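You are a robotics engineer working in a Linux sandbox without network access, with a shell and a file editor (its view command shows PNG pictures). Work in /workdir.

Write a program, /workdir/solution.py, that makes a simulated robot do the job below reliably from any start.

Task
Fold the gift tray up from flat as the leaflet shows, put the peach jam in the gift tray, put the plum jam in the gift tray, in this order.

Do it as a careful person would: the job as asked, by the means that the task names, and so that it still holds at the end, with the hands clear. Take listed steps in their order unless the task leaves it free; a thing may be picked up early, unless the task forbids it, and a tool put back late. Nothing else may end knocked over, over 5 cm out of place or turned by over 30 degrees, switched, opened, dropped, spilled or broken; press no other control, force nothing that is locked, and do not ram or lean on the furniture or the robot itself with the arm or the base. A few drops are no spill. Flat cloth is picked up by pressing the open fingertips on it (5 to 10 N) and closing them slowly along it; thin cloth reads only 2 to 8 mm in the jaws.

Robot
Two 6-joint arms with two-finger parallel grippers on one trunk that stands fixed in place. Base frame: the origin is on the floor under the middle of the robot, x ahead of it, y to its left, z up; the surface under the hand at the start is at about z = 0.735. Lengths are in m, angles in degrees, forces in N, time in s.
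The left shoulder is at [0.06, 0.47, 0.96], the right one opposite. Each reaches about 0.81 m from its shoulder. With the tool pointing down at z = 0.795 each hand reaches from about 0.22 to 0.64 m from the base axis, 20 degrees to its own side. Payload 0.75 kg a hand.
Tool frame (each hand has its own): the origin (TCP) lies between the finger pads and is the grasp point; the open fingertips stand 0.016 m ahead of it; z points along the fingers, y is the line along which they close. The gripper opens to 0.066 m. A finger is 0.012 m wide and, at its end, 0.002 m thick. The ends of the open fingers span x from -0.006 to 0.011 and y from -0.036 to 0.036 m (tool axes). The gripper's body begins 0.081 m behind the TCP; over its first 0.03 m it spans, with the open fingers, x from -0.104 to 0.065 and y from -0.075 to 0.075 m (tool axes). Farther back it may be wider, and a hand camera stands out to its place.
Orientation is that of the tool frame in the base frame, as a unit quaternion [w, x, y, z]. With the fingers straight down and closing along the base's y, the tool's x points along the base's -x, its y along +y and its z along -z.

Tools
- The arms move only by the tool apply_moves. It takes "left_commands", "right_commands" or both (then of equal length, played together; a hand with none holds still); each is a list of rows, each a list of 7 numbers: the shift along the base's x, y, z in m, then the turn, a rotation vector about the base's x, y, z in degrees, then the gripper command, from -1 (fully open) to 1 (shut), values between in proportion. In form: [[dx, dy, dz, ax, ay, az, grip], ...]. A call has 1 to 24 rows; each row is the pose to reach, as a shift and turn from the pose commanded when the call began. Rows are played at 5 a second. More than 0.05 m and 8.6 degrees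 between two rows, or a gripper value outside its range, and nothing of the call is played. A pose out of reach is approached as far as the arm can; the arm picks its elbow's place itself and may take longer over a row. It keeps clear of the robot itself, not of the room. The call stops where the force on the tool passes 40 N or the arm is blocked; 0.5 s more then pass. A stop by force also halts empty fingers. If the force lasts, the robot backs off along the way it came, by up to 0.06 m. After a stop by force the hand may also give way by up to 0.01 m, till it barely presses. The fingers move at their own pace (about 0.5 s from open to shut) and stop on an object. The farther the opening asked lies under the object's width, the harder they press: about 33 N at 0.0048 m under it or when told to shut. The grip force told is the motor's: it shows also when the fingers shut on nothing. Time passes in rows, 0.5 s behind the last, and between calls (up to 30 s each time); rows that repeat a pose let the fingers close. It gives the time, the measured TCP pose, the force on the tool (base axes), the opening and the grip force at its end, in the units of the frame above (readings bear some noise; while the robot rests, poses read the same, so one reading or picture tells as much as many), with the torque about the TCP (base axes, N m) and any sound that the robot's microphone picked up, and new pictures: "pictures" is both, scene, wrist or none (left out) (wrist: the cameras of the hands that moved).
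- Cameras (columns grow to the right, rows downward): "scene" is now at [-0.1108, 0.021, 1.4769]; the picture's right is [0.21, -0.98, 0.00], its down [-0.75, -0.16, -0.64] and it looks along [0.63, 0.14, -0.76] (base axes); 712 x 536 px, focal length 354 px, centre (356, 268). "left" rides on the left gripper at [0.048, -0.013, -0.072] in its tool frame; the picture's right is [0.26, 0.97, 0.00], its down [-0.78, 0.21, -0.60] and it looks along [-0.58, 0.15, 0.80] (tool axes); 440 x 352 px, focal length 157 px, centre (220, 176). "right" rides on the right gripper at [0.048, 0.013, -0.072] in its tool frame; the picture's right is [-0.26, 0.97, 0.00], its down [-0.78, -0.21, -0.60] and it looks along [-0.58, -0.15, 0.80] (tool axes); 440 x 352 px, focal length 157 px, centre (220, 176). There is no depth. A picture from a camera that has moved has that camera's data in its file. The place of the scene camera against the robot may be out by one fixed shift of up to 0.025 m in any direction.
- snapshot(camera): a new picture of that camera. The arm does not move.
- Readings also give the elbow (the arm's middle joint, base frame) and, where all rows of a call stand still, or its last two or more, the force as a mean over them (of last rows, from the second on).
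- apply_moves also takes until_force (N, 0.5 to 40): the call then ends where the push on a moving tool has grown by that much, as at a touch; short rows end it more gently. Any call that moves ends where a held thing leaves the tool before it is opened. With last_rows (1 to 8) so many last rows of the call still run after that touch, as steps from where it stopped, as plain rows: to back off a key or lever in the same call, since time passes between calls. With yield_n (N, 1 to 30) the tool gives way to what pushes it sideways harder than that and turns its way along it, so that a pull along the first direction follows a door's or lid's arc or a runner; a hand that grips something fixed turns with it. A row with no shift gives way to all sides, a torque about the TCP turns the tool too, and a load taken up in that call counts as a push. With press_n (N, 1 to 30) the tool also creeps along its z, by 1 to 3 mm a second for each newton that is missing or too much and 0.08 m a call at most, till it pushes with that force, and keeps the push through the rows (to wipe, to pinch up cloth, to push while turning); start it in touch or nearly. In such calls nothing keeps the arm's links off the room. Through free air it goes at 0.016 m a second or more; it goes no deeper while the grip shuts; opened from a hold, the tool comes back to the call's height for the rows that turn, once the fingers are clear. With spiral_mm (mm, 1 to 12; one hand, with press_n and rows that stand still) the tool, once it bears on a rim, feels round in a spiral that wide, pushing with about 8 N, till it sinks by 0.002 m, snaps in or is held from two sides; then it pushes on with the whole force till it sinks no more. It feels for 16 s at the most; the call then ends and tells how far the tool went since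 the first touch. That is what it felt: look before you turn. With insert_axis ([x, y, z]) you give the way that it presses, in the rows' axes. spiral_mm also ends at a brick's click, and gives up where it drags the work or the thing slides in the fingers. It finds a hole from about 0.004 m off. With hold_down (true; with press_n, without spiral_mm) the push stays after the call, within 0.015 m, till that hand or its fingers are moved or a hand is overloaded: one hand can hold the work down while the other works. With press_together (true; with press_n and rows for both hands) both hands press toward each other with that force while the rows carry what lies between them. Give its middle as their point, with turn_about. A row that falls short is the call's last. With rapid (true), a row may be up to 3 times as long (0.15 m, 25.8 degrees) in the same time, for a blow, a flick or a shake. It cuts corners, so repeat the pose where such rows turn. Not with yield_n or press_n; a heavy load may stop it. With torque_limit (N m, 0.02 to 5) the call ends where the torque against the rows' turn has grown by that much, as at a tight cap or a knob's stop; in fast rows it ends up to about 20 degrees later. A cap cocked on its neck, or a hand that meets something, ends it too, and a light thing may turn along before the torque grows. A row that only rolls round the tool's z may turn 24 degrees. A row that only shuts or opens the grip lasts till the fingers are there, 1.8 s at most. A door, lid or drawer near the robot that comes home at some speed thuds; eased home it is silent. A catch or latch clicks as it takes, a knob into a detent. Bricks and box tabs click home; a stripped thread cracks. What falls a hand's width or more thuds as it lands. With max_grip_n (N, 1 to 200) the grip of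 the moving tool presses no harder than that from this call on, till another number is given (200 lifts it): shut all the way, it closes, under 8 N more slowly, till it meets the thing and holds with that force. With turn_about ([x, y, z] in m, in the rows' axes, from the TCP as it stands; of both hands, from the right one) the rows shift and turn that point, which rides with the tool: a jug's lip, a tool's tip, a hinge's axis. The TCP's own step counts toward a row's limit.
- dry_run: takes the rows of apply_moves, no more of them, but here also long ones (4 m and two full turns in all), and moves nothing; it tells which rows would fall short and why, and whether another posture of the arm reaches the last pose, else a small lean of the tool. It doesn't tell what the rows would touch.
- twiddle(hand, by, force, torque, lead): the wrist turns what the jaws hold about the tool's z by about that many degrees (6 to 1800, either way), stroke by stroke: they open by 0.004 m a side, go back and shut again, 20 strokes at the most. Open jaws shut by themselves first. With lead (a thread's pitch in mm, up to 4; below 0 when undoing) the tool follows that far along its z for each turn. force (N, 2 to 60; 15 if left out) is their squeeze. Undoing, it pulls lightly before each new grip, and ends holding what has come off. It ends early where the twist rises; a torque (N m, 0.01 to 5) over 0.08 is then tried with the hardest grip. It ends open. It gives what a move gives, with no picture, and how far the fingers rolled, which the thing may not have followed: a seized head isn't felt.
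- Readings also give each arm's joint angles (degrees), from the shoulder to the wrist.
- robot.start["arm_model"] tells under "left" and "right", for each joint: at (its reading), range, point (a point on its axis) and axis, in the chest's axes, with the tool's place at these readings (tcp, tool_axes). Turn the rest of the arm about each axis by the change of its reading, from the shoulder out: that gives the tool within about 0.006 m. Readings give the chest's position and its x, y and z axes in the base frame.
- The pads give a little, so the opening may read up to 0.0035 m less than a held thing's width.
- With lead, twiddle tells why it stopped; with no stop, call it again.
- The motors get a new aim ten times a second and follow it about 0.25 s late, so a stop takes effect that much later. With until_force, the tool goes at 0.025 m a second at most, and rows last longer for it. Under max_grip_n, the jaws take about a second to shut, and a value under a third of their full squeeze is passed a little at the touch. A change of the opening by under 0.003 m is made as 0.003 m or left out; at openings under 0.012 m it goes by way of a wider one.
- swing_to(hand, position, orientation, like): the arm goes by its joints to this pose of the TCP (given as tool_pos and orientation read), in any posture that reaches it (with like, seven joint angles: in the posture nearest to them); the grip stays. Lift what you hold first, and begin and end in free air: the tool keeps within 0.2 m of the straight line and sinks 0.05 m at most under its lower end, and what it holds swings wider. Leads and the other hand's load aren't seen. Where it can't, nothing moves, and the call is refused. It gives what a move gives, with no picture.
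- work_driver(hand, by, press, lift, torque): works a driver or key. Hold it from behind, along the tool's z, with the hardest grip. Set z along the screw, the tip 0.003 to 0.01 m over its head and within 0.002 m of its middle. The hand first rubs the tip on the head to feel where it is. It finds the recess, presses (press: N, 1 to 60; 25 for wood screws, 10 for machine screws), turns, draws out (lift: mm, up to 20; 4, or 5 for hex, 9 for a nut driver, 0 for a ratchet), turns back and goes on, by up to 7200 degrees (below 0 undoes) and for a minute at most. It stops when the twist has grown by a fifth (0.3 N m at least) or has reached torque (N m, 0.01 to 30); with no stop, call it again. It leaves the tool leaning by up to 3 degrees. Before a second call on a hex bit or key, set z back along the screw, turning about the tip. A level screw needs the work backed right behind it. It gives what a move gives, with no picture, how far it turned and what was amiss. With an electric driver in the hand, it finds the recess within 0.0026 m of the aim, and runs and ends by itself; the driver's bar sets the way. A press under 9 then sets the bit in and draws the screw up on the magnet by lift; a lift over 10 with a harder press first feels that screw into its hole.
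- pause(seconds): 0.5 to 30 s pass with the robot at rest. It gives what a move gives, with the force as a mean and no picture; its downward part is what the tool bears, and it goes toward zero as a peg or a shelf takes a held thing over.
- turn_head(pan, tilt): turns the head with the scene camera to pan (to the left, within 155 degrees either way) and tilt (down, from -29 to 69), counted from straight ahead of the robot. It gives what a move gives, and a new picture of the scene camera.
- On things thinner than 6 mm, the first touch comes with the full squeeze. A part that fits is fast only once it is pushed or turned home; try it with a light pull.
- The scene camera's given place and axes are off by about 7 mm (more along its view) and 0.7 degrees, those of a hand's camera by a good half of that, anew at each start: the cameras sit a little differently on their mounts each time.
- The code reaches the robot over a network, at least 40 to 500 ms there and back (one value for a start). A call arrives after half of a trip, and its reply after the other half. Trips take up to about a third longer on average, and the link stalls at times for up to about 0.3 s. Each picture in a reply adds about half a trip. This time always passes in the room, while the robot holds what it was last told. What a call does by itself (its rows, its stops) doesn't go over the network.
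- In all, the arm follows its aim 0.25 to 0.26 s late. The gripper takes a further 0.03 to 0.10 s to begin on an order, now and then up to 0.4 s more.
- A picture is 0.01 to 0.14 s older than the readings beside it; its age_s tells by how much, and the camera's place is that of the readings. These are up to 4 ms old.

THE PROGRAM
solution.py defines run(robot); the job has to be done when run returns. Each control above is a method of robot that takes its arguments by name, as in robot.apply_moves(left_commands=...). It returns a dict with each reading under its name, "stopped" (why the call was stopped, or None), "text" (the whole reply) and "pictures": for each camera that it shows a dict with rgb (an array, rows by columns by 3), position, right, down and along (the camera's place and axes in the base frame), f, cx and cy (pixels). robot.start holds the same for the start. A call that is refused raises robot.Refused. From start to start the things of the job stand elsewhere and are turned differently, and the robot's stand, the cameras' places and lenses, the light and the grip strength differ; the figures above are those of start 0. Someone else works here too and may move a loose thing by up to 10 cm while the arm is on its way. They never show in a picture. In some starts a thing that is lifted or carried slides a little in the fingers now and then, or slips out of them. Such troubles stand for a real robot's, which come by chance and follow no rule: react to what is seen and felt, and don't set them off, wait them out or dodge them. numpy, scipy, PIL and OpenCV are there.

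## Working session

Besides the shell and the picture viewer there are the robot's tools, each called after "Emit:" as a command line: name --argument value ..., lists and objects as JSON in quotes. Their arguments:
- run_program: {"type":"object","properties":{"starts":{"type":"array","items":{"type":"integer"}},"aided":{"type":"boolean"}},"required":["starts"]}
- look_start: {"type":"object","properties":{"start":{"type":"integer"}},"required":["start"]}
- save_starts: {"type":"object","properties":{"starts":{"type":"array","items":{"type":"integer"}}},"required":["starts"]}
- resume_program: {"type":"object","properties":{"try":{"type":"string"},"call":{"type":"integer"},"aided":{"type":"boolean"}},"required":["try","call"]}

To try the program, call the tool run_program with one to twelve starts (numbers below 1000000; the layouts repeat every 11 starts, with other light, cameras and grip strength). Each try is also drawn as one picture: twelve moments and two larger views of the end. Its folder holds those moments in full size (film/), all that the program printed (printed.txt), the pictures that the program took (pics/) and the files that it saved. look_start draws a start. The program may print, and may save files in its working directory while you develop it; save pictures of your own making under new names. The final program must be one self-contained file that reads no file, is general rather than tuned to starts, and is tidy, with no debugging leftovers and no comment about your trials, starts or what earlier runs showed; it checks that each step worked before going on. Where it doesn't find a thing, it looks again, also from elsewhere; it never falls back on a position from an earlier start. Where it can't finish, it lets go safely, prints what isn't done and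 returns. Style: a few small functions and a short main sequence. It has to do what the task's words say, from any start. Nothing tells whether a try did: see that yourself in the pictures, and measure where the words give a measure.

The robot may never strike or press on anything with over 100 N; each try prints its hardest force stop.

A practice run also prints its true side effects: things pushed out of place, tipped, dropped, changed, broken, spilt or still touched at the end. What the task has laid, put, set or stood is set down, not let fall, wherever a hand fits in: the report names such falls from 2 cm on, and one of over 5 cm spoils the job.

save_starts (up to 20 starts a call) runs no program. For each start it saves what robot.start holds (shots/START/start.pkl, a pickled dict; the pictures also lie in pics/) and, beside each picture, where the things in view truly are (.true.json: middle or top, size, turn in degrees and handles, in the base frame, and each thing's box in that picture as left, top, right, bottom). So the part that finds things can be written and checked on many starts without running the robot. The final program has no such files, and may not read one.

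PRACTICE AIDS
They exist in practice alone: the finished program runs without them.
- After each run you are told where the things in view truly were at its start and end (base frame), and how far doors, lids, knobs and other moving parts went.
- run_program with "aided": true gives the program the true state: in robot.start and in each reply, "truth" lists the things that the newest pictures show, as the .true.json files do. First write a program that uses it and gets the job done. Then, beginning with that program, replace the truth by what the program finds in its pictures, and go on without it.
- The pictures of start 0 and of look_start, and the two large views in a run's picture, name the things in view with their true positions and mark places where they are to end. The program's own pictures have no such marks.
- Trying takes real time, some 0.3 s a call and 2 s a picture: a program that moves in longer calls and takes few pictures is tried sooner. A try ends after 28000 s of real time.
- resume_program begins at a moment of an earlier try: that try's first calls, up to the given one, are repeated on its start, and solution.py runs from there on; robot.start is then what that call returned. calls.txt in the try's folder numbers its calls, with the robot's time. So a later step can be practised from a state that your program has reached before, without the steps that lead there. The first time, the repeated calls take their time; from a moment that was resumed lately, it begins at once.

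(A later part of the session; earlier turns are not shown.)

```bash
cd /workdir/dev; cat lib.py
```

```text
import numpy as np, json, pickle, re
from scipy.spatial.transform import Rotation as Rot
from PIL import Image
np.set_printoptions(precision=4,suppress=True,linewidth=200)
TZ=0.735
def quat_R(q): return Rot.from_quat([q[1],q[2],q[3],q[0]]).as_matrix()
def R_quat(R):
    x,y,z,w=Rot.from_matrix(R).as_quat(); return [float(w),float(x),float(y),float(z)]
DOWN=np.array([[-1,0,0],[0,1,0],[0,0,-1.]])
def rot(ax,a): ax=np.array(ax,float); return Rot.from_rotvec(ax/np.linalg.norm(ax)*np.radians(a)).as_matrix()
def rz(a): return rot([0,0,1],a)
def ry(a): return rot([0,1,0],a)
def rx(a): return rot([1,0,0],a)
def V(*a): return np.array(a,float)
def hd(a): return V(np.cos(np.radians(a)),np.sin(np.radians(a)),0)
def ori(look,az=0,tilt=0):
    """look: heading of the camera's view (tool -x) before tilting; fingers lean towards heading az by tilt"""
    return rot(hd(az-90),tilt)@rz(look)@DOWN
def rv(R): return Rot.from_matrix(R).as_rotvec(degrees=True)
class Kin:
    def __init__(s,m,chest=(0,0,0.96)):
        k=[0,1,3,4,5,6]
        s.at=np.array(m['at'])[k]; s.rng=np.array(m['range'])[k]; s.pt=np.array(m['point'])[k]+chest; s.ax=np.array(m['axis'])[k]
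        s.tcp=np.array(m['tcp'])+chest; s.R=Rot.from_matrix(np.array(m['tool_axes']).T).as_matrix()
    def fk(s,q,jac=False):
        R=np.eye(3); t=np.zeros(3); A=[];P=[]
        for i in range(6):
            A.append(R@s.ax[i]); P.append(R@s.pt[i]+t)
            Ri=rot(s.ax[i],q[i]-s.at[i]); t=t+R@(s.pt[i]-Ri@s.pt[i]); R=R@Ri
        p=R@s.tcp+t
        if jac: return p,R@s.R,np.array([np.r_[np.cross(a,p-c),a] for a,c in zip(A,P)]).T
        return p,R@s.R
    def ik(s,p,R,q0=None):
        q=np.array(s.at if q0 is None else q0,float)
        for it in range(100):
            pp,RR,J=s.fk(q,True); e=np.r_[p-pp,np.radians(rv(R@RR.T))]
            if np.abs(e).max()<1e-5: break
            dq=np.degrees(np.linalg.solve(J.T@J+1e-5*np.eye(6),J.T@e)); dq*=min(1,15/np.abs(dq).max())
            q=np.clip(q+dq,s.rng[:,0],s.rng[:,1])
        return q,np.linalg.norm(e[:3])+0.2*np.linalg.norm(e[3:])
MODEL={'left': {'at': [14.47, 5.48, 0.0, 81.85, -0.06, 93.25, 14.42], 'range': [[-175.0, 175.0], [-104.0, 70.0], [0.0, 0.0], [2.0, 178.0], [-175.0, 175.0], [-105.0, 126.0], [-175.0, 175.0]], 'point': [[0.06, 0.47, -0.048], [0.06, 0.47, 0.0], [0.06, 0.47, 0.0], [0.1451, 0.448, 0.2929], [0.3386, 0.3981, 0.3023], [0.4353, 0.3732, 0.3069], [0.4343, 0.3735, 0.2022]], 'axis': [[0.0, 0.0, -1.0], [0.2498, 0.9683, 0.0], [0.0, 0.0, 0.0], [0.2498, 0.9683, 0.0], [-0.9672, 0.2496, -0.0466], [0.2498, 0.9683, 0.001], [0.0095, -0.0035, 0.9999]], 'slides': [False, False, False, False, False, False, False], 'tcp': [0.4335, 0.3739, 0.1072], 'tool_axes': [[-1.0, 0.0, 0.0087], [0.0, 1.0, 0.0035], [-0.0087, 0.0035, -1.0]]}, 'right': {'at': [55.4, 32.99, 0.0, 56.8, -0.03, 91.06, 55.24], 'range': [[-175.0, 175.0], [-104.0, 70.0], [0.0, 0.0], [2.0, 178.0], [-175.0, 175.0], [-105.0, 126.0], [-175.0, 175.0]],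 'point': [[0.06, -0.47, -0.0481], [0.06, -0.47, 0.0], [0.06, -0.47, 0.0], [0.1811, -0.2944, 0.2192], [0.2947, -0.1298, 0.2199], [0.3515, -0.0475, 0.2203], [0.3506, -0.0488, 0.1155]], 'axis': [[0.0, 0.0, 1.0], [-0.8232, 0.5678, 0.0], [0.0, 0.0, 0.0], [-0.8232, 0.5678, 0.0], [0.5678, 0.8232, 0.0036], [-0.8232, 0.5678, -0.0005], [-0.008, -0.0125, -0.9999]], 'slides': [False, False, False, False, False, False, False], 'tcp': [0.3499, -0.05, 0.0205], 'tool_axes': [[-1.0, -0.002, 0.0072], [-0.0021, 0.9999, -0.0125], [-0.0072, -0.0125, -0.9999]]}}
TIP=V(0.003,0,0.016)
GIVE=V(.12,.17,.17,1.0,.5,1.0)
JI=[0,1,3,4,5,6]
_LOG=[]
def log(*a):
    with open('dbg.txt','a') as f: print(*a,file=f)
def mm(p): return np.round(np.array(p)*1000,1)
class Arm:
    def __init__(s,W,name):
        s.W=W; s.n=name; r=W.last; s.K=Kin(W.model[name]); s.sg=1 if name=='left' else -1
        s.p,s.R=s.meas()
        w=r[name+'_gripper_width']; s.g=-1 if w>0.06 else (1 if w<0.005 else 1-w/0.033)
        s.tp,s.tR=s.tip(),s.pose()[1]
        s.F=np.zeros(3); s.q=s.joints(); s.s=np.zeros(6); s.bias=np.zeros((2,6))
    def meas(s):
        r=s.W.last; return V(*r[s.n+'_tool_pos']),quat_R(r[s.n+'_orientation'])
    def dq(s): return s.W.B.x[s.W.B.SL[s.n]]
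    def read_joints(s):
        p,R=s.meas(); return s.K.ik(p,R,np.array(s.W.last[s.n+'_joint angles'])[JI])[0]
    def joints(s): return s.read_joints()+s.dq()
    def pose(s): return s.K.fk(s.joints())
    def tip(s):
        p,R=s.pose(); return p+R@TIP
    def rebase(s,old):
        s.q=s.q+s.dq()-old; p,s.tR=s.K.fk(s.q); s.tp=p+s.tR@TIP
    def force(s): return V(*s.W.last[s.n+'_wrist_force'])
    def lag(s,q,st):
        lev=-s.K.fk(q,True)[2][2]
        up=V(-.16,.25,.05,-.2,-.3,-.2); dn=V(.16,-.5+6*lev[1],.95,.18,.22,.2)
        w=(st+1)/2
        return w*(up+s.bias[0])+(1-w)*(dn+s.bias[1])
    def rows(s,wps,step=0.02,astep=5,comp=True):
        out=[]; p,R,g,q,st,F=s.tp,s.tR,s.g,s.q,s.s,s.F
        for w in wps:
            p1=V(*w[0]); R1=R if len(w)<2 or w[1] is None else w[1]; g1=g if len(w)<3 or w[2] is None else w[2]; F1=V(0,0,0) if len(w)<4 else V(*w[3])
            v=rv(R1@R.T); n=int(max(1,np.ceil(np.linalg.norm(p1-p)/step-1e-6),np.ceil(np.linalg.norm(v)/astep-1e-6),np.ceil(np.linalg.norm(F1-F)/6)))
            for i in range(1,n+1):
                Ri=Rot.from_rotvec(v*i/n,degrees=True).as_matrix()@R; pi=p+(p1-p)*i/n
                q1,e=s.K.ik(pi-Ri@TIP,Ri,q)
                if e>1e-3: log('  UNREACHABLE',s.n,mm(pi),round(e,4),q1); raise RuntimeError('unreachable')
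                st=np.clip(st+(q1-q)/0.1,-1,1) if len(w)<5 else V(0,1,0,0,0,0); q=q1
                Fi=F+(F1-F)*i/n; give=GIVE*(s.K.fk(q,True)[2].T@np.r_[Fi,np.cross(Ri@TIP,Fi)])
                pc,Rc=s.K.fk(q-s.dq()-s.lag(q,st)+give)
                out.append((pc,Rc,g1,pi,Ri,q,st,Fi))
            p,R,g,F=p1,R1,g1,F1
        return out
    def rel(s,rows): return [[float(x) for x in (*(r[0]-s.p),*rv(r[1]@s.R.T),r[2])] for r in rows]
    def took(s,row,r,free):
        s.p,s.R,s.g,s.tp,s.tR,s.q,s.s,s.F=row
        if r['stopped'] or s.n+' hand out of reach' in r['text']:
            s.report(); raise RuntimeError('stopped')
        s.report()
        if free:
            e=s.joints()-s.q
            s.bias[0]+=V(.2,.4,.4,.15,.15,.15)*np.clip(e,-.6,.6)*(s.s>0.99); s.bias[1]+=V(.2,.4,.4,.15,.15,.15)*np.clip(e,-.6,.6)*(s.s<-0.99)
        return True
    def path(s,wps,step=0.02,astep=5,pictures=None,free=False,**k):
        rows=s.rows(wps,step,astep)
        while rows:
            ch,rows=rows[:24],rows[24:]
            kk=dict(k)
            if pictures and not rows: kk['pictures']=pictures
            r=s.W.call('apply_moves',**{s.n+'_commands':s.rel(ch)},**kk)
            if r['stopped'] and 'left the tool' in r['text']:
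                n=int(re.search(r'stopped in row (\d+)',r['text'])[1]); rows=ch[n-1:]+rows; s.p,s.R=s.meas(); s.report(); continue
            if not s.took(ch[-1],r,free): break
        return r
    def go(s,p,R=None,g=None,F=(0,0,0),**k): return s.path([(p,R,s.g if g is None else g,F)],**k)
    def solve(s,tip,R):
        wr=tip-R[:,2]*.2; az=np.degrees(np.arctan2(wr[1]-s.sg*.47,wr[0]-.06)); look=np.degrees(np.arctan2(-R[1,0],-R[0,0]))
        return s.K.ik(tip-R@TIP,R,[-s.sg*az,40,80,0,60,wrap(-s.sg*(az-look))])
    def way(s,p,R,g=None):
        q,e=s.solve(p,R); n=int(np.abs(q-s.q).max()/30)+1
        return [(s.tp+(p-s.tp)*t,s.K.fk(s.q+(q-s.q)*t)[1],g) for t in np.arange(1,n)/n]+[(p,R,g)]
    def travel(s,p,R,g=None,**k): return s.path(s.way(p,R,g),step=.03,astep=7.5,**k)
    def relax(s):
        s.s=np.zeros(6); return s.go(s.tp,F=s.F)
    def by(s,d,R=None,g=None,**k): return s.go(s.tp+d,R,g,**k)
    def report(s):
        p,R=s.pose(); r=s.W.last
        extra=[l[:110] for l in r['text'].split('\n') if not l.startswith(('left_','right_','clock','chest','head pan','left joints','right joints','stops so far'))]
        Y=rz(s.W.B.x[2]).T
        log(f"#{s.W.n} {s.n[0]} aim {np.round(local(s.W,s.tp)).astype(int)} d {mm(Y@(s.tip()-s.tp))} F {np.round(Y@s.force()).astype(int)} w {r[s.n+'_gripper_width']*1000:.1f} g {r[s.n+'_gripper_force']}", s.W.brief(r), *extra)
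    def swing(s,p,R,**k):
        s.tp,s.tR=V(*p),R; p=V(*p)-R@TIP
        s.W.call('swing_to',hand=s.n,position=[float(x) for x in p],orientation=R_quat(R),**k); s.p,s.R=p,R; s.q=s.joints(); s.tp,s.tR=s.tip(),s.pose()[1]; s.s=np.zeros(6); s.report()
class World:
    def __init__(s,robot,n=0):
        s.shown={}; s.quiet=False; s.robot=robot; s.last=robot.start; s.n=n; s.truth={t['name']:t for t in robot.start.get('truth') or []}; s.log=[]
        s.model=robot.start.get('arm_model') or MODEL
        s.B=Belief(); s.L=Arm(s,'left'); s.R=Arm(s,'right')
    def call(s,name,**k):
        r=getattr(s.robot,name)(**k)
        s.n+=1
        if 'left_tool_pos' in r: s.last=r
        if r.get('pictures'):
            for t in r.get('truth') or []: s.truth[t['name']]=t
            s.log.append(dict(r,n=s.n,last={k:v for k,v in s.last.items() if k not in('pictures','truth')}))
            for c,p in r['pictures'].items(): Image.fromarray(p['rgb']).save(f'p{s.n:03d}_{c}.png')
            s.save()
        return r
    def snap(s,cam):
        r=s.call('snapshot',camera=cam); s.show(r); return r
    def show(s,r=None): log('   TRUTH',s.brief(r or s.last))
    def brief(s,r):
        T={t['name']:t for t in r.get('truth') or []}
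        g=T.get('gift tray',{})
        if 'centre' not in g: return ''
        return '| %s %g%s '%(np.round(np.array(g['centre'][:2])*1000).astype(int),g['yaw'],' tilt%g'%g['tilt'] if g['tilt'] else '')+' '.join(''.join(w[0] for w in n.split()[2:])+':%.3g'%t['now'] for n,t in sorted(T.items()) if abs(t.get('now',0))>1.15 and not(n in s.shown and abs(s.shown[n]-t['now'])<1 and s.quiet))
    def tray(s):
        T=s.truth; a=V(*T['gift tray']['centre']); return a,T['gift tray']['yaw']
    def dump(s):
        pickle.dump((s.n,s.model,s.B.__dict__,[{k:v for k,v in A.__dict__.items() if k not in('W','K')} for A in(s.L,s.R)]),open(f'state{s.n:03d}.pkl','wb'))
    def load(s,f):
        s.n,s.model,b,a=pickle.load(open(f,'rb')); s.B.__dict__.update(b)
        for A,d in zip((s.L,s.R),a): A.__dict__.update(d); A.K=Kin(s.model[A.n])
    def save(s): pickle.dump(s.log,open('log.pkl','wb'))

def frame(W):
    c,yaw=W.tray(); c[2]=TZ
    return c,yaw
def TF(c,yaw):
    u,v,z=hd(yaw),hd(yaw+90),V(0,0,1)
    return lambda a,b,h:V(c[0],c[1],TZ)+(a*u+b*v+h*z)/1000
def wrap(a,m=360): return (a+m/2)%m-m/2

def grip(w): return float(np.clip(1-w/33,-1,1))
def truth_init(W):
    c,yaw=frame(W); B=W.B; B.x[:3]=c[0],c[1],B.x[2]+wrap(yaw-B.x[2],180); B.loosen(slice(0,3),V(.002,.002,1))

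def both(W,wl,wr,step=.018,**k):
    rows=[[],[]]; keep=[dict(A.__dict__) for A in(W.L,W.R)]
    for a,b in zip(wl,wr):
        n=max(len(A.rows([w],step)) for A,w in((W.L,a),(W.R,b)))
        for i,(A,w) in enumerate(((W.L,a),(W.R,b))):
            R1=A.tR if len(w)<2 or w[1] is None else w[1]; v=rv(R1@A.tR.T); F1=V(*w[3]) if len(w)>3 else V(0,0,0)
            rr=A.rows([(A.tp+(w[0]-A.tp)*t,Rot.from_rotvec(v*t,degrees=True).as_matrix()@A.tR,w[2] if len(w)>2 else None,A.F+(F1-A.F)*t) for t in np.arange(1,n+1)/n],1,90)
            rows[i]+=rr; _,_,A.g,A.tp,A.tR,A.q,A.s,A.F=rr[-1]
    for A,d in zip((W.L,W.R),keep): A.__dict__.update(d)
    for i in range(0,len(rows[0]),24):
        a,b=rows[0][i:i+24],rows[1][i:i+24]
        r=W.call('apply_moves',left_commands=W.L.rel(a),right_commands=W.R.rel(b),**k); W.L.took(a[-1],r,False); W.R.took(b[-1],r,False)
    return r
```

```bash
cd /workdir/dev; cat prim.py prim2.py
```

```text
NAMES=['back wall','front wall','right back ear','right front ear','left back ear','left front ear','right outer wall','right wall top','right inner wall','left outer wall','left wall top','left inner wall']
FLIP=[1,0,5,4,3,2,9,10,11,6,7,8]
def true_state(W):
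    c,yaw=frame(W); a=np.array([W.truth.get('gift tray '+n,{}).get('now',0) for n in NAMES])
    if abs(wrap(yaw-W.B.x[2]))>90: a=a[FLIP]; yaw+=180
    return np.r_[c[:2],W.B.x[2]+wrap(yaw-W.B.x[2]),a]
def peek(W,*cams):
    """dev: pictures, truth as prior, then the fit"""
    rs=[W.call('snapshot',camera=c) for c in cams]; r=dict(pictures={c:q['pictures'][c] for c,q in zip(cams,rs)})
    W.B.x[:15]=true_state(W); W.B.loosen(slice(0,15),np.r_[.002,.002,1,[1]*12])
    return look(W,*cams,r=r)
def side(W,az):
    """mm coordinates (outward, along, up) of the tray's side that faces az degrees from its long axis"""
    return TF(W.B.x[:2],W.B.x[2]+az),W.B.x[2]+az

def cs(a): return np.cos(np.radians(a)),np.sin(np.radians(a))
def lean(W,pitch): return rot(hd(W.B.x[2]+90),pitch)
def hold(W,u,v,N=18):
    L=W.L; tip=T(W,u,v,5.5); az=np.degrees(np.arctan2(tip[1]-.47,tip[0]-.06)); o=ori(az+140,az,25)
    if L.F[2]<0: L.path([(L.tp,None,1),(L.tp+V(0,0,.015),None,1)])
    L.path([(tip+V(0,0,.015),o,1)],free=True); L.go(tip,o,F=(0,0,-N))
def lift(W,az,o,hinge,L,s=0,top=55,G=6):
    R=W.R; P,az=side(W,az); e=hd(az); y=o[:,1]*np.sign(o[:,1]@e)
    f=lambda r,h:(P(r,s,h+5*abs(o[2,0]))-y*.033,o)
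    R.go(*f(hinge+L+5,20),g=-1,free=True)
    R.go(*f(hinge+L+5,2),F=(0,0,-5))
    R.go(*f(hinge+L+5,2),g=1,F=(0,0,-5),max_grip_n=G); W.snap('right')
    wp=[(*f(hinge+5+L*cs(t)[0],2+L*cs(t)[1]),1,-4*e) for t in np.linspace(3,top,22)]
    R.path(wp,step=0.01); W.snap('right')
    R.path([(R.tp+V(0,0,.01)+e*.005,None,-1),(R.tp+V(0,0,.035)+e*.02,None,-1)],max_grip_n=200)
def push(W,az,o,hinge,L,s,t0,t1,w=20):
    R=W.R; P,az=side(W,az); e=hd(az); g=grip(w); y=o[:,1]*np.sign(o[:,1]@e)
    f=lambda r,h:(P(r,s,h)-y*w/2000,o,g)
    c,n=cs(t0); r0=hinge+L*c+10; h0=max(L*n-16,6)
    R.path([f(r0,75),f(r0,h0)],free=True)
    wp=[]
    for t in np.arange(t0,t1+.1,(t1-t0)/16):
        c,n=cs(t)
        if t<82: wp.append(f(hinge+L*c+1.5*n-2,np.clip(L*n-14,h0,36)))
        else: wp.append(f(hinge+(34.5*c+1.5)/n,36))
    R.path(wp); W.snap('right')
    R.path([f(hinge+12,36),f(hinge+12,75)])

def wall_ori(W,sv,tilt=-8): yaw=W.B.x[2]; return lean(W,14+6*sv)@ori(yaw,yaw+90*sv,tilt)
def tru(W):
    W.truth.update({t['name']:t for t in W.last.get('truth') or []}); return true_state(W)
def follow(W):
    s=tru(W); W.B.x[:15]=s; W.B.x[:3]+=W.B.off
def calib(W,*cams):
    peek(W,*cams); W.B.off=W.B.x[:3]-tru(W)[:3]
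def azim(A,p): return np.degrees(np.arctan2(p[1]-A.sg*.47,p[0]-.06))
def pin_ori(A,p,tilt=None):
    az=azim(A,p); d=np.hypot(p[1]-A.sg*.47,p[0]-.06)
    return ori(az,az,np.clip((d-.47)*200,0,35) if tilt is None else tilt)
def other(W,A): return W.R if A is W.L else W.L
def resync(W):
    for A in(W.L,W.R):
        p,R=A.tip(),A.pose()[1]; A.swing(p,R)
def shove(W,x1,slack=9):
    x0=W.B.x[:3].copy(); L,R=W.L,W.R; sg=1 if x1[2]>x0[2] else -1; mid=(x0+x1)/2; x2=x1+V(0,0,5*sg)
    k=np.sign(TF(mid[:2],mid[2])(142,-sg*54,0)[1]-mid[1])
    def at(x,h,gap,F=0):
        ps=[TF(x[:2],x[2])(j*(142+gap),-j*sg*(54+gap),h) for j in (k,-k)]
        return [(p,pin_ori(A,p),1,(0,0,-F)) for A,p in zip((L,R),ps)]
    both(W,*zip(at(x0,90,16),at(x0,20,16),at(x0,2,16)))
    n=int(max(abs(x1[2]-x0[2])/2,np.linalg.norm(x1[:2]-x0[:2])/.006))+2
    both(W,*zip(*[at(x,2,slack) for x in np.linspace(x0,x2,n)[1:]]),press_n=2)
    both(W,*zip(at(x2,15,14),at(x2,90,16))); resync(W)
    W.B.x[:3]=x1
class Station:
    """the side of the tray that faces arm A: r runs outward, s forward (mm); headings are given as for the left arm"""
    def __init__(s,W,A):
        x=W.B.x; s.sg=A.sg; s.c=V(x[0],x[1],TZ); s.yaw=wrap(x[2],90); s.e=hd(s.yaw+90*s.sg); s.f=hd(s.yaw)
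        q=int(round(wrap(s.yaw+90*s.sg-x[2])/90))%4; s.side=q
    def P(s,r,a,h): return s.c+(r*s.e+a*s.f+V(0,0,h))/1000
    def ori(s,look,az,tilt): return ori(s.yaw+s.sg*look,s.yaw+s.sg*az,tilt)
    def finger(s,r,a,h,al,w,k=1):
        """the hand leans outward by al with its jaws w open; the tip of the outer (k=1) or inner (k=-1) finger is at r,a,h"""
        c,n=cs(al); return s.P(r-k*c*w/2,a,h+k*n*w/2),s.ori(0,90,-al)
def holder(W,A,r,a,look=-70,tilt=22,N=27,az=90):
    S=Station(W,A); H=other(W,A); o=S.ori(look,az,tilt); tip=S.P(r,a,4.5)
    if H.F[2]<0: H.path([(H.tp,None,1,V(0,0,0),'soft'),(H.tp+V(0,0,.015),None,1),(tip+V(0,0,.012),o,1)])
    else: H.path([(tip+V(0,0,.085),o,1),(tip+V(0,0,.015),o,1)],free=True)
    H.path([(tip,o,1)]+[(tip,o,1,V(0,0,-f),'soft') for f in(0,N,N)])
def unhold(W,H): H.path([(H.tp,None,None,V(0,0,0),'soft'),(H.tp+V(0,0,.085),None,None)])
def width(W,A): return W.last[A.n+'_gripper_width']*1000
def lift(W,A,hinge,Ln,a=0,al=12,G=10,top=55,w=60,G2=None,F2=None):
    S=Station(W,A); h0=2*cs(al)[1]; r0=hinge+Ln+6; Fin=1.5*G
    A.path([(*S.finger(r0,a,max(35,A.tp[2]*1000-TZ*1000-20),al,w),grip(w)),(*S.finger(r0,a,25,al,w),grip(w))],free=True,max_grip_n=200)
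    A.go(*S.finger(r0,a,10,al,w),free=True)
    A.path([S.finger(r0,a,h0,al,w),(*S.finger(r0,a,h0,al,w),grip(w),V(0,0,-6),'soft')],step=.008)
    A.path([(A.tp,None,1,A.F,'soft')],max_grip_n=4); w=width(W,A)
    A.path([(*S.finger(hinge+Ln,a,h0,al,w),1,V(0,0,-6)-Fin*S.e,'soft')]*2,max_grip_n=G)
    if G2: G,Fin=G2,F2; A.path([(A.tp,None,1,V(0,0,-5)-Fin*S.e,'soft')]*4,max_grip_n=G)
    at=lambda t:(*S.finger(hinge+Ln*cs(t)[0],a,h0+Ln*cs(t)[1],al,w),1,-Fin*S.e)
    for ts in (np.linspace(3,22,10),np.linspace(22,26,10),np.linspace(26,32,10),np.linspace(32,top,10),[top]*12) if not G2 else np.linspace(.7,top,40).reshape(4,-1):
        A.path([at(t) for t in ts])
        if width(W,A)<2: break
    ok=width(W,A)>2
    A.path([(A.tp+S.e*.004,None,-1),(A.tp+S.e*.02,None,-1),(A.tp+S.e*.04+V(0,0,.01),None,-1)],max_grip_n=200)
    return ok
def trim(A,n=2,gain=.9):
    aim=A.tp.copy()
    for k in range(n): A.path([(A.tp+gain*(aim-A.tip()),None,None,A.F)]*6); log('      trim',mm(A.tip()-aim))
def overfold(W,A,t0,t1=143,a=25,al=38,r=42,hinge=56.5,Ln=53.5,dwell=6):
    S=Station(W,A); f=lambda r,h:(*S.finger(r,a,h,al,0),1)
    def at(t): c,n=cs(t); return f(hinge+r*c+4*n,1.5+r*n-4*c)
    c,n=cs(t0); h0=max(4,min(Ln*n-16,r*n))
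    A.path([f(hinge+Ln*c+22,Ln*n+32),f(hinge+Ln*c+22,Ln*n+12),f(hinge+Ln*c+14,h0)],free=True)
    A.path([at(t) for t in np.linspace(t0+15,t1,int((t1-t0)/6)+1)],step=.012)
    W.call('pause',seconds=dwell); A.report()
    A.path([at(t) for t in np.linspace(t1,70,8)]+[f(hinge+45,50),f(hinge+45,80)],step=.012)
def carry(W,A,c1,turn,side,look):
    """side: heading from the tray's middle to the wall that is gripped"""
    x=W.B.x; c0=V(x[0],x[1],TZ); side=x[2]+90+wrap(side-x[2]-90,180)*0+180*round(wrap(side-x[2]-90)/180); look=side+90*round(wrap(look-side)/90)
    def at(t,h,g): return (c0+(V(*c1,TZ)-c0)*t**3+V(.02*np.sin(np.pi*t),0,0)+hd(side+turn*t)*.058+V(0,0,h/1000),ori(look+turn*t),g)
    A.path([at(0,85,grip(36)),at(0,25,grip(36))],free=True); A.path([at(0,25,1)],max_grip_n=25)
    A.path([at(0,40,1)]+[at(t,40,1) for t in np.linspace(0,1,int(abs(turn)/7)+2)]+[at(1,25,1)],astep=8)
    A.path([at(1,25,grip(30))],max_grip_n=200); A.path([at(1,90,grip(30))]); x[:3]=*c1,x[2]+turn
def prop(W,A,r=-10,N=20,tilt=22):
    S=Station(W,A); H=other(W,A); o=S.ori(-90,90,tilt); tip=S.P(r,0,4.5)
    H.path([(tip+V(0,0,.085),o,grip(40)),(tip+V(0,0,.015),o,grip(40))],free=True)
    H.path([(tip+V(0,0,.008),o,-1)]*3+[(tip,o,-1)]+[(tip,o,-1,V(0,0,-f),'soft') for f in(0,N,N)])
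def ear(W,A,s,t1=140,al=20,rho=40,h=25,dwell=4):
    S=Station(W,A)
    def at(t,off=7,h=h):
        c,n=cs(t); return (*S.finger(90+rho*c+off*n,s*(56.5-rho*n+off*c),h,al,0),1)
    A.path([at(0,22,75),at(0,22)],free=True)
    for ts in np.linspace(0,t1,16).reshape(-1,2): A.path([at(t) for t in ts])
    W.call('pause',seconds=dwell); A.report()
    A.path([at(t) for t in np.linspace(t1,75,5)]+[at(65),at(65,7,75)])
def wall(W,A):
    holder(W,A,-15,-15)
    for k in range(4):
        follow(W); S=Station(W,A); i=3 if S.side==1 else 4
        if W.B.x[i]>20: break
        lift(W,A,56.5,53.5,-15,**(dict(al=12,G=10) if W.B.x[i]<3 else dict(al=20,G=8)))
    else: raise RuntimeError('wall')
    overfold(W,A,W.B.x[i]); unhold(W,other(W,A)); follow(W)
def flap_tip(W,S):
    o=W.B.x[9:12] if S.side==0 else W.B.x[12:15]; t=np.cumsum(o)
    return 93.2+np.dot([53.2,6.7,51],cs(t)[0]),1.5+np.dot([53.2,6.7,51],cs(t)[1])
def stand(W,A,dwell=4,back=True):
    S=Station(W,A); f=lambda r,h,al=30,w=0:(*S.finger(r,0,h,al,w,-1),grip(w))
    r,h=flap_tip(W,S); t0=W.B.x[9 if S.side==0 else 12]
    def at(t,rho=44): c,n=cs(t); return f(93+rho*c+4*n,1.5+rho*n-4*c)
    if t0<15: raise RuntimeError('flap low')
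    r=max(r+10,93+53*cs(t0)[0]+16)
    A.path([f(r+15,h+15),f(r,44*cs(t0)[1]-6)],free=True)
    A.path([at(t) for t in np.linspace(t0-3,93,9)])
    if dwell: W.call('pause',seconds=dwell); A.report()
    if back: A.path([at(75),at(55),f(150,45),f(160,110)])
def roll(W,A,split=1):
    S=Station(W,A); f=lambda r,h,al,w,N=0:(*S.finger(r,0,h,al,w,-1),grip(w),V(0,0,-N)); r,h=flap_tip(W,S)
    A.path([f(max(r,135)+14,h+15,35,60),f(max(r,135)+14,80,35,60)],free=True)
    wp=[f(112,82,35,60),f(88,82,35,60),f(68,77,35,60),f(55,66,34,58,2),f(49,53,30,56,4),f(50,41,24,51,5),f(56,30,17,43,5),f(65,21,10,33,4),f(76,16,4,21,3)]
    for i in range(0,len(wp),split): A.path(wp[i:i+split],step=.012)
    W.dump()
    for G in(8,16,200): A.path([(*S.finger(89.5,0,15,2,0),1)]*3,max_grip_n=G)
    W.snap('right'); W.dump()
    A.path([(A.tp,None,1),(A.tp,None,grip(40))],max_grip_n=200); A.by(V(0,0,.065))
def leave(W,A,g=None):
    S=Station(W,A); A.path([(S.P(200,0,110),None,g)])
def unprop(W,H): H.path([(H.tp,None,grip(30),H.F,'soft')]*3+[(H.tp,None,None,V(0,0,0),'soft'),(H.tp+V(0,0,.085),None,None)])
def press_ears(W,A,N=18,tilt=8):
    S=Station(W,A); H=other(W,A); o=S.ori(-90,90,tilt); e=W.B.x[7:9] if S.side==0 else W.B.x[5:7]; r=-90-37*cs(e.mean())[0]
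    H.path([(S.P(r,0,90),o,grip(60)),(S.P(r,0,62),o,grip(60))],free=True); W.snap(H.n)
    H.path([(S.P(r,0,53),o),(S.P(r,0,53),o,None,V(0,0,-N*.6),'soft')])
    H.path([(S.P(r+d,0,h),o,grip(w),V(0,0,-N),'soft') for w,h,d in((52,50,0),(44,47.5,2),(37,45.5,5),(30,43.5,9),(30,43.5,13),(30,43.5,13))])
    W.snap(H.n)
def scoop(W,A):
    S=Station(W,A); f=lambda r,h,al=28,w=66:(*S.finger(r,0,h,al,w),grip(w)); r,h=flap_tip(W,S)
    A.path([f(r+14,h+25),f(r+12,max(4,h-12))],free=True); A.path([f(r-4,max(4,h-12))]); wp=[]
    for t in np.arange(8,73,8):
        rho=np.interp(t,[0,30,90],[105,92,75]); c,n=cs(t)
        if rho*n>h-12: wp.append(f(93+rho*c,rho*n,np.interp(t,[30,90],[28,20])))
    A.path(wp[:-4],step=.014); A.path(wp[-4:],step=.014); W.call('pause',seconds=1.5); A.report()
    A.path([f(135,55,20),f(140,26,20)]); A.path([f(122,34,20),f(108,41,20),f(96,44,20)],step=.01); W.call('pause',seconds=3); A.report()
    A.path([f(99,60,20),f(96,82,24)]); A.path([f(86,82,26,58)],step=.005); A.path([f(74,78,28,52)],step=.005); W.call('pause',seconds=1.5); A.report()
    A.path([f(100,85,24,60),f(145,90,20),f(160,125,20)])
def raise_flap(W,A,r=-5,tilt=20,a=-12,up=30):
    S=Station(W,A); H=other(W,A); o=S.ori(-90,90,tilt); P=lambda v,h:S.P(r,v,h)
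    f=lambda r,h,al=32,w=66:(*S.finger(r,a,h,al,w),grip(w))
    H.path([(P(-64,90),o,grip(40)),(P(-62,25),o,grip(40))],free=True); H.path([(P(-57,25),o,1)],max_grip_n=25)
    H.path([(P(-56,25+up),o,1)])
    A.path([f(222,30),f(220,4)],free=True); W.snap(A.n); A.path([f(197,4),f(195,10)])
    H.path([(P(-57,25),o,1),(P(-57,25),o,1,V(0,0,-14),'soft')])
    wp=[]
    for t in np.arange(8,93,7):
        rho=np.interp(t,[0,30,90],[102,94,86]); c,n=cs(t); wp.append(f(94+rho*c,rho*n,np.interp(t,[30,90],[32,24])))
    for i in range(0,len(wp),3): A.path(wp[i:i+3],step=.014)
    W.call('pause',seconds=2); A.report()
    A.path([f(80,85,26,58)],step=.005); A.path([f(66,79,28,52)],step=.005); W.call('pause',seconds=2); A.report()
    A.path([f(100,85,24,60),f(145,90,20),f(165,128,20)])
    H.path([(H.tp,None,1,V(0,0,0),'soft'),(H.tp,None,grip(40))],max_grip_n=200); H.path([(P(-62,90),o)])
```

```bash
cd /workdir/dev; cat vis.py; for f in e21 e23 e25 e26 e31 e32; do echo "## $f"; cat $f.py; done
```

```text
import cv2
from scipy import ndimage
CARD=0.003
def sym(half): return [(u,v) for u,v in half]+[(u,-v) for u,v in half[::-1]]
# panel outlines in mm: first number runs away from the crease, second along it
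FLOOR=np.array([(93.2,56.5),(-93.2,56.5),(-93.2,-56.5),(93.2,-56.5)])
WALL=np.array(sym([(0,90),(53.5,90)]))
EAR=np.array([(0,3),(47,4),(52,7),(52,36),(27,50),(0,51.5)])
OUTER=np.array(sym([(0,58.5),(53.2,58.5)]))
TOP=np.array(sym([(0,54.3),(6.7,54.3)]))
INNER=np.array(sym([(0,54.2),(51,51.6)]))
SLOT=np.array([(84.3,18),(84.3,42),(88.9,42),(88.9,18)])
# state: x, y, yaw, walls (v+, v-), ears (u+v+, u+v-, u-v+, u-v-), outer, top, inner of u+, then of u-
def turn(a,b,deg):
    c,s=np.cos(np.radians(deg)),np.sin(np.radians(deg)); return c*a+s*b,c*b-s*a
def panels(st):
    """each panel: origin, axis away from the crease, axis along it, inner normal, outline"""
    u,v,z=hd(st[2]),hd(st[2]+90),V(0,0,1); c=V(st[0],st[1],TZ+CARD/2); out=[(c,u,v,z,FLOOR)]
    for j,sv in enumerate((1,-1)):
        o=c+sv*v*0.0565; a,n=turn(sv*v,z,st[3+j]); out.append((o,a,u,n,WALL))
        for i,su in enumerate((1,-1)):
            e,m=turn(su*u,n,st[5+2*i+j]); out.append((o+su*u*0.09,e,a,m,EAR))
    for i,su in enumerate((1,-1)):
        o,a,n=c+su*u*0.0932,su*u,z
        for k,shape in enumerate((OUTER,TOP,INNER)):
            a,n=turn(a,n,st[9+3*i+k]); out.append((o,a,v,n,shape)); o=o+a*shape[:,0].max()/1000
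    return out
def project(pic,P):
    d=P-pic['position']; z=np.maximum(d@pic['along'],0.01)
    return np.stack([pic['cx']-0.5+pic['f']*(d@pic['right'])/z,pic['cy']-0.5+pic['f']*(d@pic['down'])/z],-1)
def moved(pic,c,about=None):
    """the picture with its camera shifted by c[:3] and turned by c[3:] (degrees) about a point"""
    R=Rot.from_rotvec(c[3:],degrees=True).as_matrix(); o=pic['position'] if about is None else about
    return dict(pic,position=o+c[:3]+R@(pic['position']-o),**{k:R@pic[k] for k in('right','down','along')})
def redness(rgb):
    im=cv2.GaussianBlur(rgb.astype('f4'),(0,0),0.6)
    r,g,b=im[...,0],im[...,1],im[...,2]
    return r-1.9*g+0.45*b, (r-g)/(r+g+8), r
def sample(im,p): return ndimage.map_coordinates(im,[p[...,1],p[...,0]],order=1,mode='nearest')
def samples(step=4.0):
    S=[]
    for k,(o,a,b,n,shape) in enumerate(panels(np.zeros(15))):
        loops=[(shape,1)]+([(SLOT*[su,sv],-1) for su in(1,-1) for sv in(1,-1)] if k==0 else [])
        for poly,sg in loops:
            mid=poly.mean(0)
            for p,q in zip(poly,np.roll(poly,-1,0)):
                L=np.linalg.norm(q-p); t=(q-p)/L; nrm=V(t[1],-t[0]); nrm*=np.sign(nrm@(p-mid))*sg
                if sg<0 and L<6: continue
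                for s in np.arange(2.5,L-2,step): S.append((k,*(p+t*s),*t,*nrm,sg))
    return np.array(S)
EDGE=samples()
def frames(st): return np.array([p[:4] for p in panels(st)])
def place(F,S,xy,side):
    f=F[S[:,0].astype(int)]
    return f[:,0]+(xy[:,:1]*f[:,1]+xy[:,1:]*f[:,2])/1000+side[:,None]*f[:,3]*CARD/2
def silhouette(pic,st,grow=0):
    m=np.zeros(pic['rgb'].shape[:2],'u1')
    for o,a,b,n,shape in panels(st):
        P=o+(shape[:,:1]*a+shape[:,1:]*b)/1000+n*CARD/2*np.sign((pic['position']-o)@n)
        if ((P-pic['position'])@pic['along']).min()>0.012: cv2.fillConvexPoly(m,np.round(project(pic,P)*16).astype('i4'),1,shift=4)
    return m
def covered(pic,st,P,skip):
    """whether the rays to P meet a panel other than skip; also whether they do so in front of P"""
    d=P-pic['position']; any_=np.zeros(len(P),bool); front=any_.copy()
    for k,(o,a,b,n,shape) in enumerate(panels(st)):
        o=o+n*CARD/2*np.sign((pic['position']-o)@n)
        t=((o-pic['position'])@n)/(d@n+1e-12); h=pic['position']+t[:,None]*d-o
        xy=np.stack([h@a,h@b],-1)*1000; e=np.roll(shape,-1,0)-shape
        cr=(e[:,0]*(xy[:,1:]-shape[:,1])-e[:,1]*(xy[:,:1]-shape[:,0]))/np.linalg.norm(e,axis=1)
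        hit=((cr>-0.3).all(1)|(cr<0.3).all(1))&(t>0)&(skip!=k)
        any_|=hit; front|=hit&(t<0.99)
    return any_,front
def matches(pic,st,reach):
    """outline points of the model and where the card's edge is seen along their normals"""
    if 'red' not in pic: pic['red']=redness(pic['rgb'])
    lin,ratio,bright=pic['red']; H,Wd=lin.shape
    F=frames(st); S=EDGE; f=F[S[:,0].astype(int)]
    side=np.sign(((pic['position']-f[:,0])*f[:,3]).sum(1))
    P=place(F,S,S[:,1:3],side); p=project(pic,P)
    t=project(pic,place(F,S,S[:,1:3]+S[:,3:5],side))-p; out=project(pic,place(F,S,S[:,1:3]+S[:,5:7],side))-p
    n=np.stack([t[:,1],-t[:,0]],-1)/(np.linalg.norm(t,axis=1,keepdims=True)+1e-9); w=(n*out).sum(1); n*=np.sign(w)[:,None]; w=np.abs(w)
    ok=(p[:,0]>3)&(p[:,0]<Wd-4)&(p[:,1]>3)&(p[:,1]<H-4)&((P-pic['position'])@pic['along']>0.02)&(w>0.08)
    slot=S[:,7]<0
    ok&=np.where(slot,(w>0.55)&(reach<4),True)
    for gap in (1.0,3.0,6.0):
        ok&=~covered(pic,st,place(F,S,S[:,1:3]+S[:,5:7]*gap,side),S[:,0])[0]
    S,side,p,n=S[ok],side[ok],p[ok],n[ok]
    r=np.arange(-reach-2.5,reach+2.51,0.5); line=p[:,None]+r[:,None]*n[:,None]
    L,Q,B=sample(lin,line),sample(ratio,line),sample(bright,line)
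    card=(Q>0.36)&(B>45); other=(Q<0.3)&(B>55)
    m=len(r)-10; idx=np.arange(m)+5
    good=card[:,idx-3]&card[:,idx-5]&~card[:,idx+3]&(other[:,idx+3]|other[:,idx+5]|(S[:,7:8]<0))
    slope=L[:,idx-1]-L[:,idx+1]; score=np.where(good,slope/(1+(r[idx]/reach)**2),0)
    j=score.argmax(1); i=np.arange(len(j)); found=score[i,j]>8
    win=(j+5)[:,None]+np.arange(-3,4); g=np.maximum(L[i[:,None],win-1]-L[i[:,None],win+1],0)**2
    off=(g*r[win]).sum(1)/(g.sum(1)+1e-9)
    return S[found],side[found],(p+off[:,None]*n)[found],n[found],len(S)
def fit(pics,st0,st_sd,cam0,cam_sd,reaches=(14,10,6,4,3,2.5),about=None):
    """Gauss-Newton fit of the tray's state and of each camera's correction, with priors"""
    x0=np.r_[st0,np.ravel(cam0)].astype(float); sd=np.r_[st_sd,np.ravel(cam_sd)].astype(float); free=np.flatnonzero(sd>0); x=x0.copy()
    eps=np.r_[1e-4,1e-4,[.05]*13,([1e-4]*3+[.05]*3)*len(pics)]
    about=about or [None]*len(pics)
    for p in pics:
        if 'red' not in p: p['red']=redness(p['rgb'])
    cam=lambda x,i:moved(pics[i],x[15+6*i:21+6*i],about[i])
    for reach in reaches:
        M=[matches(cam(x,i),x[:15],reach) for i in range(len(pics))]
        def res(x):
            F=frames(x[:15])
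            return np.concatenate([((project(cam(x,i),place(F,S,S[:,1:3],side))-q)*n).sum(1) for i,(S,side,q,n,_) in enumerate(M)])
        r=res(x); J=np.array([(res(x+eps*(np.arange(len(x))==k))-r)/eps[k] for k in free]).T.reshape(len(r),len(free))
        dx=np.zeros(len(free))
        for scale in (reach/1.5,reach/2.5,reach/4,reach/4):
            w=1/(1+((r+J@dx)/scale)**2)/max(reach/2,1.5)**2
            A=(J.T*w)@J+np.diag(sd[free]**-2); dx=-np.linalg.solve(A,(J.T*w)@r+(x-x0)[free]/sd[free]**2)
        x[free]+=dx; r=res(x)
    err=np.zeros(len(x)); err[free]=np.sqrt(np.diag(np.linalg.inv(A)))
    return dict(st=x[:15],cam=x[15:].reshape(-1,6),sd=err,good=int((np.abs(r)<1).sum()),of=sum(m[4] for m in M),rms=float(np.sqrt(np.mean(np.minimum(r**2,1)))) if len(r) else 1.0,pics=[cam(x,i) for i in range(len(pics))],M=M,r=r)
def overlay(pic,st,M=None,s=2):
    im=cv2.resize(pic['rgb'],None,fx=s,fy=s,interpolation=cv2.INTER_CUBIC)
    for o,a,b,n,shape in panels(st):
        P=o+(shape[:,:1]*a+shape[:,1:]*b)/1000+n*CARD/2*np.sign((pic['position']-o)@n)
        if ((P-pic['position'])@pic['along']).min()>0.012: cv2.polylines(im,[np.round(((project(pic,P)+.5)*s-.5)*16).astype('i4')],True,(0,255,255),1,cv2.LINE_AA,4)
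    if M is not None:
        for q in M[2]: cv2.circle(im,tuple(np.round((q+.5)*s-.5).astype(int).tolist()),1,(0,255,0),-1)
    return im
FINGER=np.array([(0.0109,0.0403,0.001),(0.008,0.033,0.016),(-0.002,0.033,0.016),(-0.0048,0.033,0.001)])
def nominal_cam(pic,side):
    s=1 if side=='left' else -1
    return dict(pic,position=V(0.0483,-s*0.0129,-0.072),right=V(s*0.256,0.9667,0),down=V(-0.7757,s*0.2053,-0.5968),along=V(-0.5768,s*0.153,0.8024))
def finger_lines(cam,fing=None):
    fing=FINGER if fing is None else fing
    P,N=[],[]
    for s in(1,-1):
        c=project(cam,fing*[1,s,1]); mid=c.mean(0)
        for a,b in zip(c,c[1:]):
            n=V(b[1]-a[1],a[0]-b[0]); n*=np.sign(n@(a-mid))/np.linalg.norm(n)
            for t in np.linspace(0.2,0.8,7): P.append(a+t*(b-a)); N.append(n)
    return np.array(P),np.array(N)
def find_mount(pic,side,full=False):
    from scipy.optimize import least_squares
    cam0=nominal_cam(pic,side); val=cv2.GaussianBlur(pic['rgb'].max(2).astype('f4'),(0,0),0.7); soft=np.minimum(cv2.GaussianBlur(val,(0,0),1.0),110)
    best=(-1e9,None); g=np.arange(-16,16.1,1.5); shifts=np.stack(np.meshgrid(g,g),-1).reshape(-1,2)/1000
    P0=np.concatenate([FINGER*[1,s,1] for s in(1,-1)]); depth=((P0-cam0['position'])@cam0['along']).mean()
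    for d in np.arange(-0.018,0.0181,0.003):
        cam=moved(cam0,np.r_[d*cam0['along'],0,0,0]); p,n=finger_lines(cam)
        q=p[None]-(shifts*cam['f']/(depth-d))[:,None]
        sc=(sample(soft,q+2.5*n)-2*sample(soft,q-2.5*n)).mean(1); k=sc.argmax()
        if sc[k]>best[0]: best=(sc[k],np.r_[d*cam0['along']+shifts[k,0]*cam0['right']+shifts[k,1]*cam0['down'],0,0,0])
    c=best[1]
    for reach in(4,3,2):
        p,n=finger_lines(moved(cam0,c)); r=np.arange(-reach-1,reach+1.01,0.5)
        g=np.maximum(np.gradient(sample(val,p[:,None]+r[:,None]*n[:,None]),axis=1),0)
        g=np.where(g>0.5*g.max(1,keepdims=True),g,0)**2; q=p+n*((g*r).sum(1)/(g.sum(1)+1e-9))[:,None]
        s=least_squares(lambda c:np.r_[((finger_lines(moved(cam0,c))[0]-q)*n).sum(1),c[:3]/0.005,c[3:]/0.4],c,loss='soft_l1',f_scale=0.7,x_scale=[.001]*3+[.5]*3); c=s.x
    fitness=float((np.abs(s.fun[:-6])<0.8).mean())
    return (c,fitness,q,n) if full else (c,fitness)

class Belief:
    """tray state (15), joint offsets of the left and right arm (6 each), scene camera correction (6)"""
    SL={'left':slice(15,21),'right':slice(21,27),'scene':slice(27,33)}
    def __init__(s):
        s.x=np.zeros(33); s.P=np.diag(np.r_[.1,.1,30,np.full(12,.2),[.5,.6,.6,2.5,2.5,3.5]*2,[.012]*3,[.7]*3]**2); s.mount={}
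    def loosen(s,idx,sd,mean=None):
        idx=np.r_[idx]; s.P[idx,idx]+=np.broadcast_to(sd,len(idx))**2.
        if mean is not None: s.x[idx]=mean
    def camera(s,v,x):
        c=x[s.SL[v['name']]]
        if v['name']=='scene': return moved(v,c)
        c=v['J']@c; return moved(v,np.r_[np.radians(c[:3]),c[3:]],v['tcp'])
    def update(s,views,reaches=(14,10,6,4,3,2.5),start=None,keep=True):
        x0=s.x.copy(); x=x0.copy() if start is None else start.copy(); I0=np.linalg.inv(s.P)
        eps=np.r_[1e-4,1e-4,[.05]*13,[.02]*12,[1e-4]*3,[.02]*3]
        free=np.unique(np.r_[(slice(0,15),*(s.SL[v['name']] for v in views))])
        for v in views:
            if 'red' not in v: v['red']=redness(v['rgb'])
        for reach in reaches:
            rs=[max(2.5,reach*(0.4 if v['name']=='scene' else 1)) for v in views]
            M=[matches(s.camera(v,x),x[:15],q) for v,q in zip(views,rs)]
            sc=np.concatenate([np.full(len(m[0]),q) for m,q in zip(M,rs)])
            def res(x):
                F=frames(x[:15])
                return np.concatenate([((project(s.camera(v,x),place(F,S,S[:,1:3],side))-q)*n).sum(1) for v,(S,side,q,n,_) in zip(views,M)])
            r=res(x); J=np.zeros((len(r),33))
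            for k in free: J[:,k]=(res(x+eps*(np.arange(33)==k))-r)/eps[k]
            dx=np.zeros(33)
            for f in (1.5,2.5,4,4):
                w=1/(1+((r+J@dx)*f/sc)**2)/np.maximum(sc/2,1.5)**2
                A=(J.T*w)@J+I0; dx=-np.linalg.solve(A,(J.T*w)@r+I0@(x-x0))
            x=x+dx; r=res(x)
        out=dict(x=x,P=np.linalg.inv(A),good=int((np.abs(r)<1).sum()),of=sum(m[4] for m in M),M=M)
        if keep: s.x,s.P=out['x'],out['P']
        return out
def view(W,r,name):
    v=dict(r['pictures'][name],name=name)
    if name=='scene': return v
    A=W.L if name=='left' else W.R; p,R=A.meas()
    if name not in W.B.mount:
        W.B.mount[name],ft=find_mount(v,name); log('   mount',name,mm(W.B.mount[name][:3]),W.B.mount[name][3:],ft)
    m=W.B.mount[name]; v=moved(v,np.r_[R@m[:3],R@m[3:]])
    v['tcp']=p; v['J']=A.K.fk(A.read_joints(),True)[2]
    return v
def look(W,*names,r=None,**k):
    views=[view(W,r if r and n in r['pictures'] else W.call('snapshot',camera=n),n) for n in names]
    B=W.B; old={A.n:A.dq() .copy() for A in(W.L,W.R)}
    for n in names:
        if n!='scene': B.loosen(B.SL[n],V(.1,.1,.1,.4,.4,.4))
    f=B.update(views,**k)
    for v,M in zip(views,f['M']): Image.fromarray(overlay(B.camera(v,B.x),B.x[:15],M)).save(f"o{W.n:03d}_{v['name']}.png")
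    for A in(W.L,W.R): A.rebase(old[A.n])
    sd=np.sqrt(np.diag(B.P))
    log('   LOOK',names,f['good'],f['of'],mm(B.x[:2]),round(B.x[2],1),' '.join('%s:%.0f~%.0f'%(n,a,b) for n,a,b in zip('w+ w- e++ e+- e-+ e-- o+ t+ i+ o- t- i-'.split(),B.x[3:15],sd[3:15]) if abs(a)>2 or b>2),*[np.round(B.x[B.SL[n]],1) for n in names if n!='scene'])
    W.show(W.log[-1])
    for n in names:
        if n!='scene': log('      tip in tray',n,local(W,(W.L if n=='left' else W.R).tip()))
    return f
def local(W,p):
    x=W.B.x; return mm(rz(x[2]).T@(p-V(x[0],x[1],TZ)))
def T(W,a,b,h): x=W.B.x; return TF(x[:2],x[2])(a,b,h)
## e21
def run(robot):
    W=World(robot); L,R=W.L,W.R; B=W.B
    W.load('/workdir/runs/029_start0/state006.pkl')
    shove(W,V(.42,-.04,0)); follow(W)
    both(W,[(V(L.tp[0],.1,.85),),(V(.42,.09,.85),ori(0,-90,15),-1)],[(V(R.tp[0],-.18,.85),),(V(.42,-.17,.85),ori(0,90,15),-1)])
    both(W,[(V(.42,.08,.80),)],[(V(.42,-.16,.80),)]); calib(W,'left','right','scene'); W.dump()
    wall(W,R); W.dump(); wall(W,L); calib(W,'left','right','scene'); W.dump()
## e23
def run(robot):
    W=World(robot); L,R=W.L,W.R; B=W.B
    W.load('/workdir/runs/030_start0/state017.pkl'); follow(W)
    wall(W,L); W.dump(); wall(W,R); calib(W,'left','right','scene'); W.dump()
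## e25
def run(robot):
    W=World(robot); L,R=W.L,W.R; B=W.B
    W.load('/workdir/runs/035_start0/state066.pkl'); follow(W)
    L.by(V(0,.08,0))
    holder(W,L,-8,-15,N=15); overfold(W,L,70); unhold(W,R); follow(W)
    L.go(V(.36,.15,.9),ori(0,-90,15)); R.go(V(.4,-.14,.85),ori(0))
    carry(W,R,(.33,-.11),90-B.x[2],-90,0); follow(W); S=Station(W,L)
    R.travel(S.P(-10,0,90),S.ori(-90,90,22),g=1); L.travel(S.P(150,0,90),S.ori(0,90,-20),g=1); L.go(S.P(150,0,70));  calib(W,'left','right','scene'); W.dump()
    holder(W,L,-10,0,look=-90,N=20); ear(W,L,1); ear(W,L,-1); W.snap('scene'); W.dump()
## e26
def run(robot):
    W=World(robot); L,R=W.L,W.R; B=W.B
    W.load('/workdir/runs/039_start0/state088.pkl'); follow(W)
    prop(W,L); ear(W,L,-1); ear(W,L,1); W.snap('scene'); W.dump()
## e31
def run(robot):
    W=World(robot); L,R=W.L,W.R; B=W.B
    W.load('/workdir/runs/040_start0/state113.pkl'); follow(W); W.quiet=False
    unprop(W,R); S=Station(W,R); R.travel(*S.finger(150,-78,100,20,0),g=1); L.travel(S.P(-20,0,90),S.ori(-90,90,22),g=grip(40))
    calib(W,'left','right','scene'); prop(W,R,-15); ear(W,R,-1); ear(W,R,1); unprop(W,L); W.dump()
    S=Station(W,L); L.travel(*S.finger(212,0,70,12,60),g=grip(60)); R.travel(S.P(-60,0,90),S.ori(-90,90,8),g=grip(60))
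    calib(W,'left','right','scene'); W.dump(); press_ears(W,L); W.dump()
## e32
def run(robot):
    W=World(robot); L,R=W.L,W.R; B=W.B
    W.load('/workdir/runs/047_start0/state149.pkl'); follow(W); W.quiet=False; S=Station(W,L)
    raise_flap(W,L); follow(W); W.dump(); press_ears(W,L); follow(W); W.dump(); roll(W,L); W.snap('scene'); W.dump()
```

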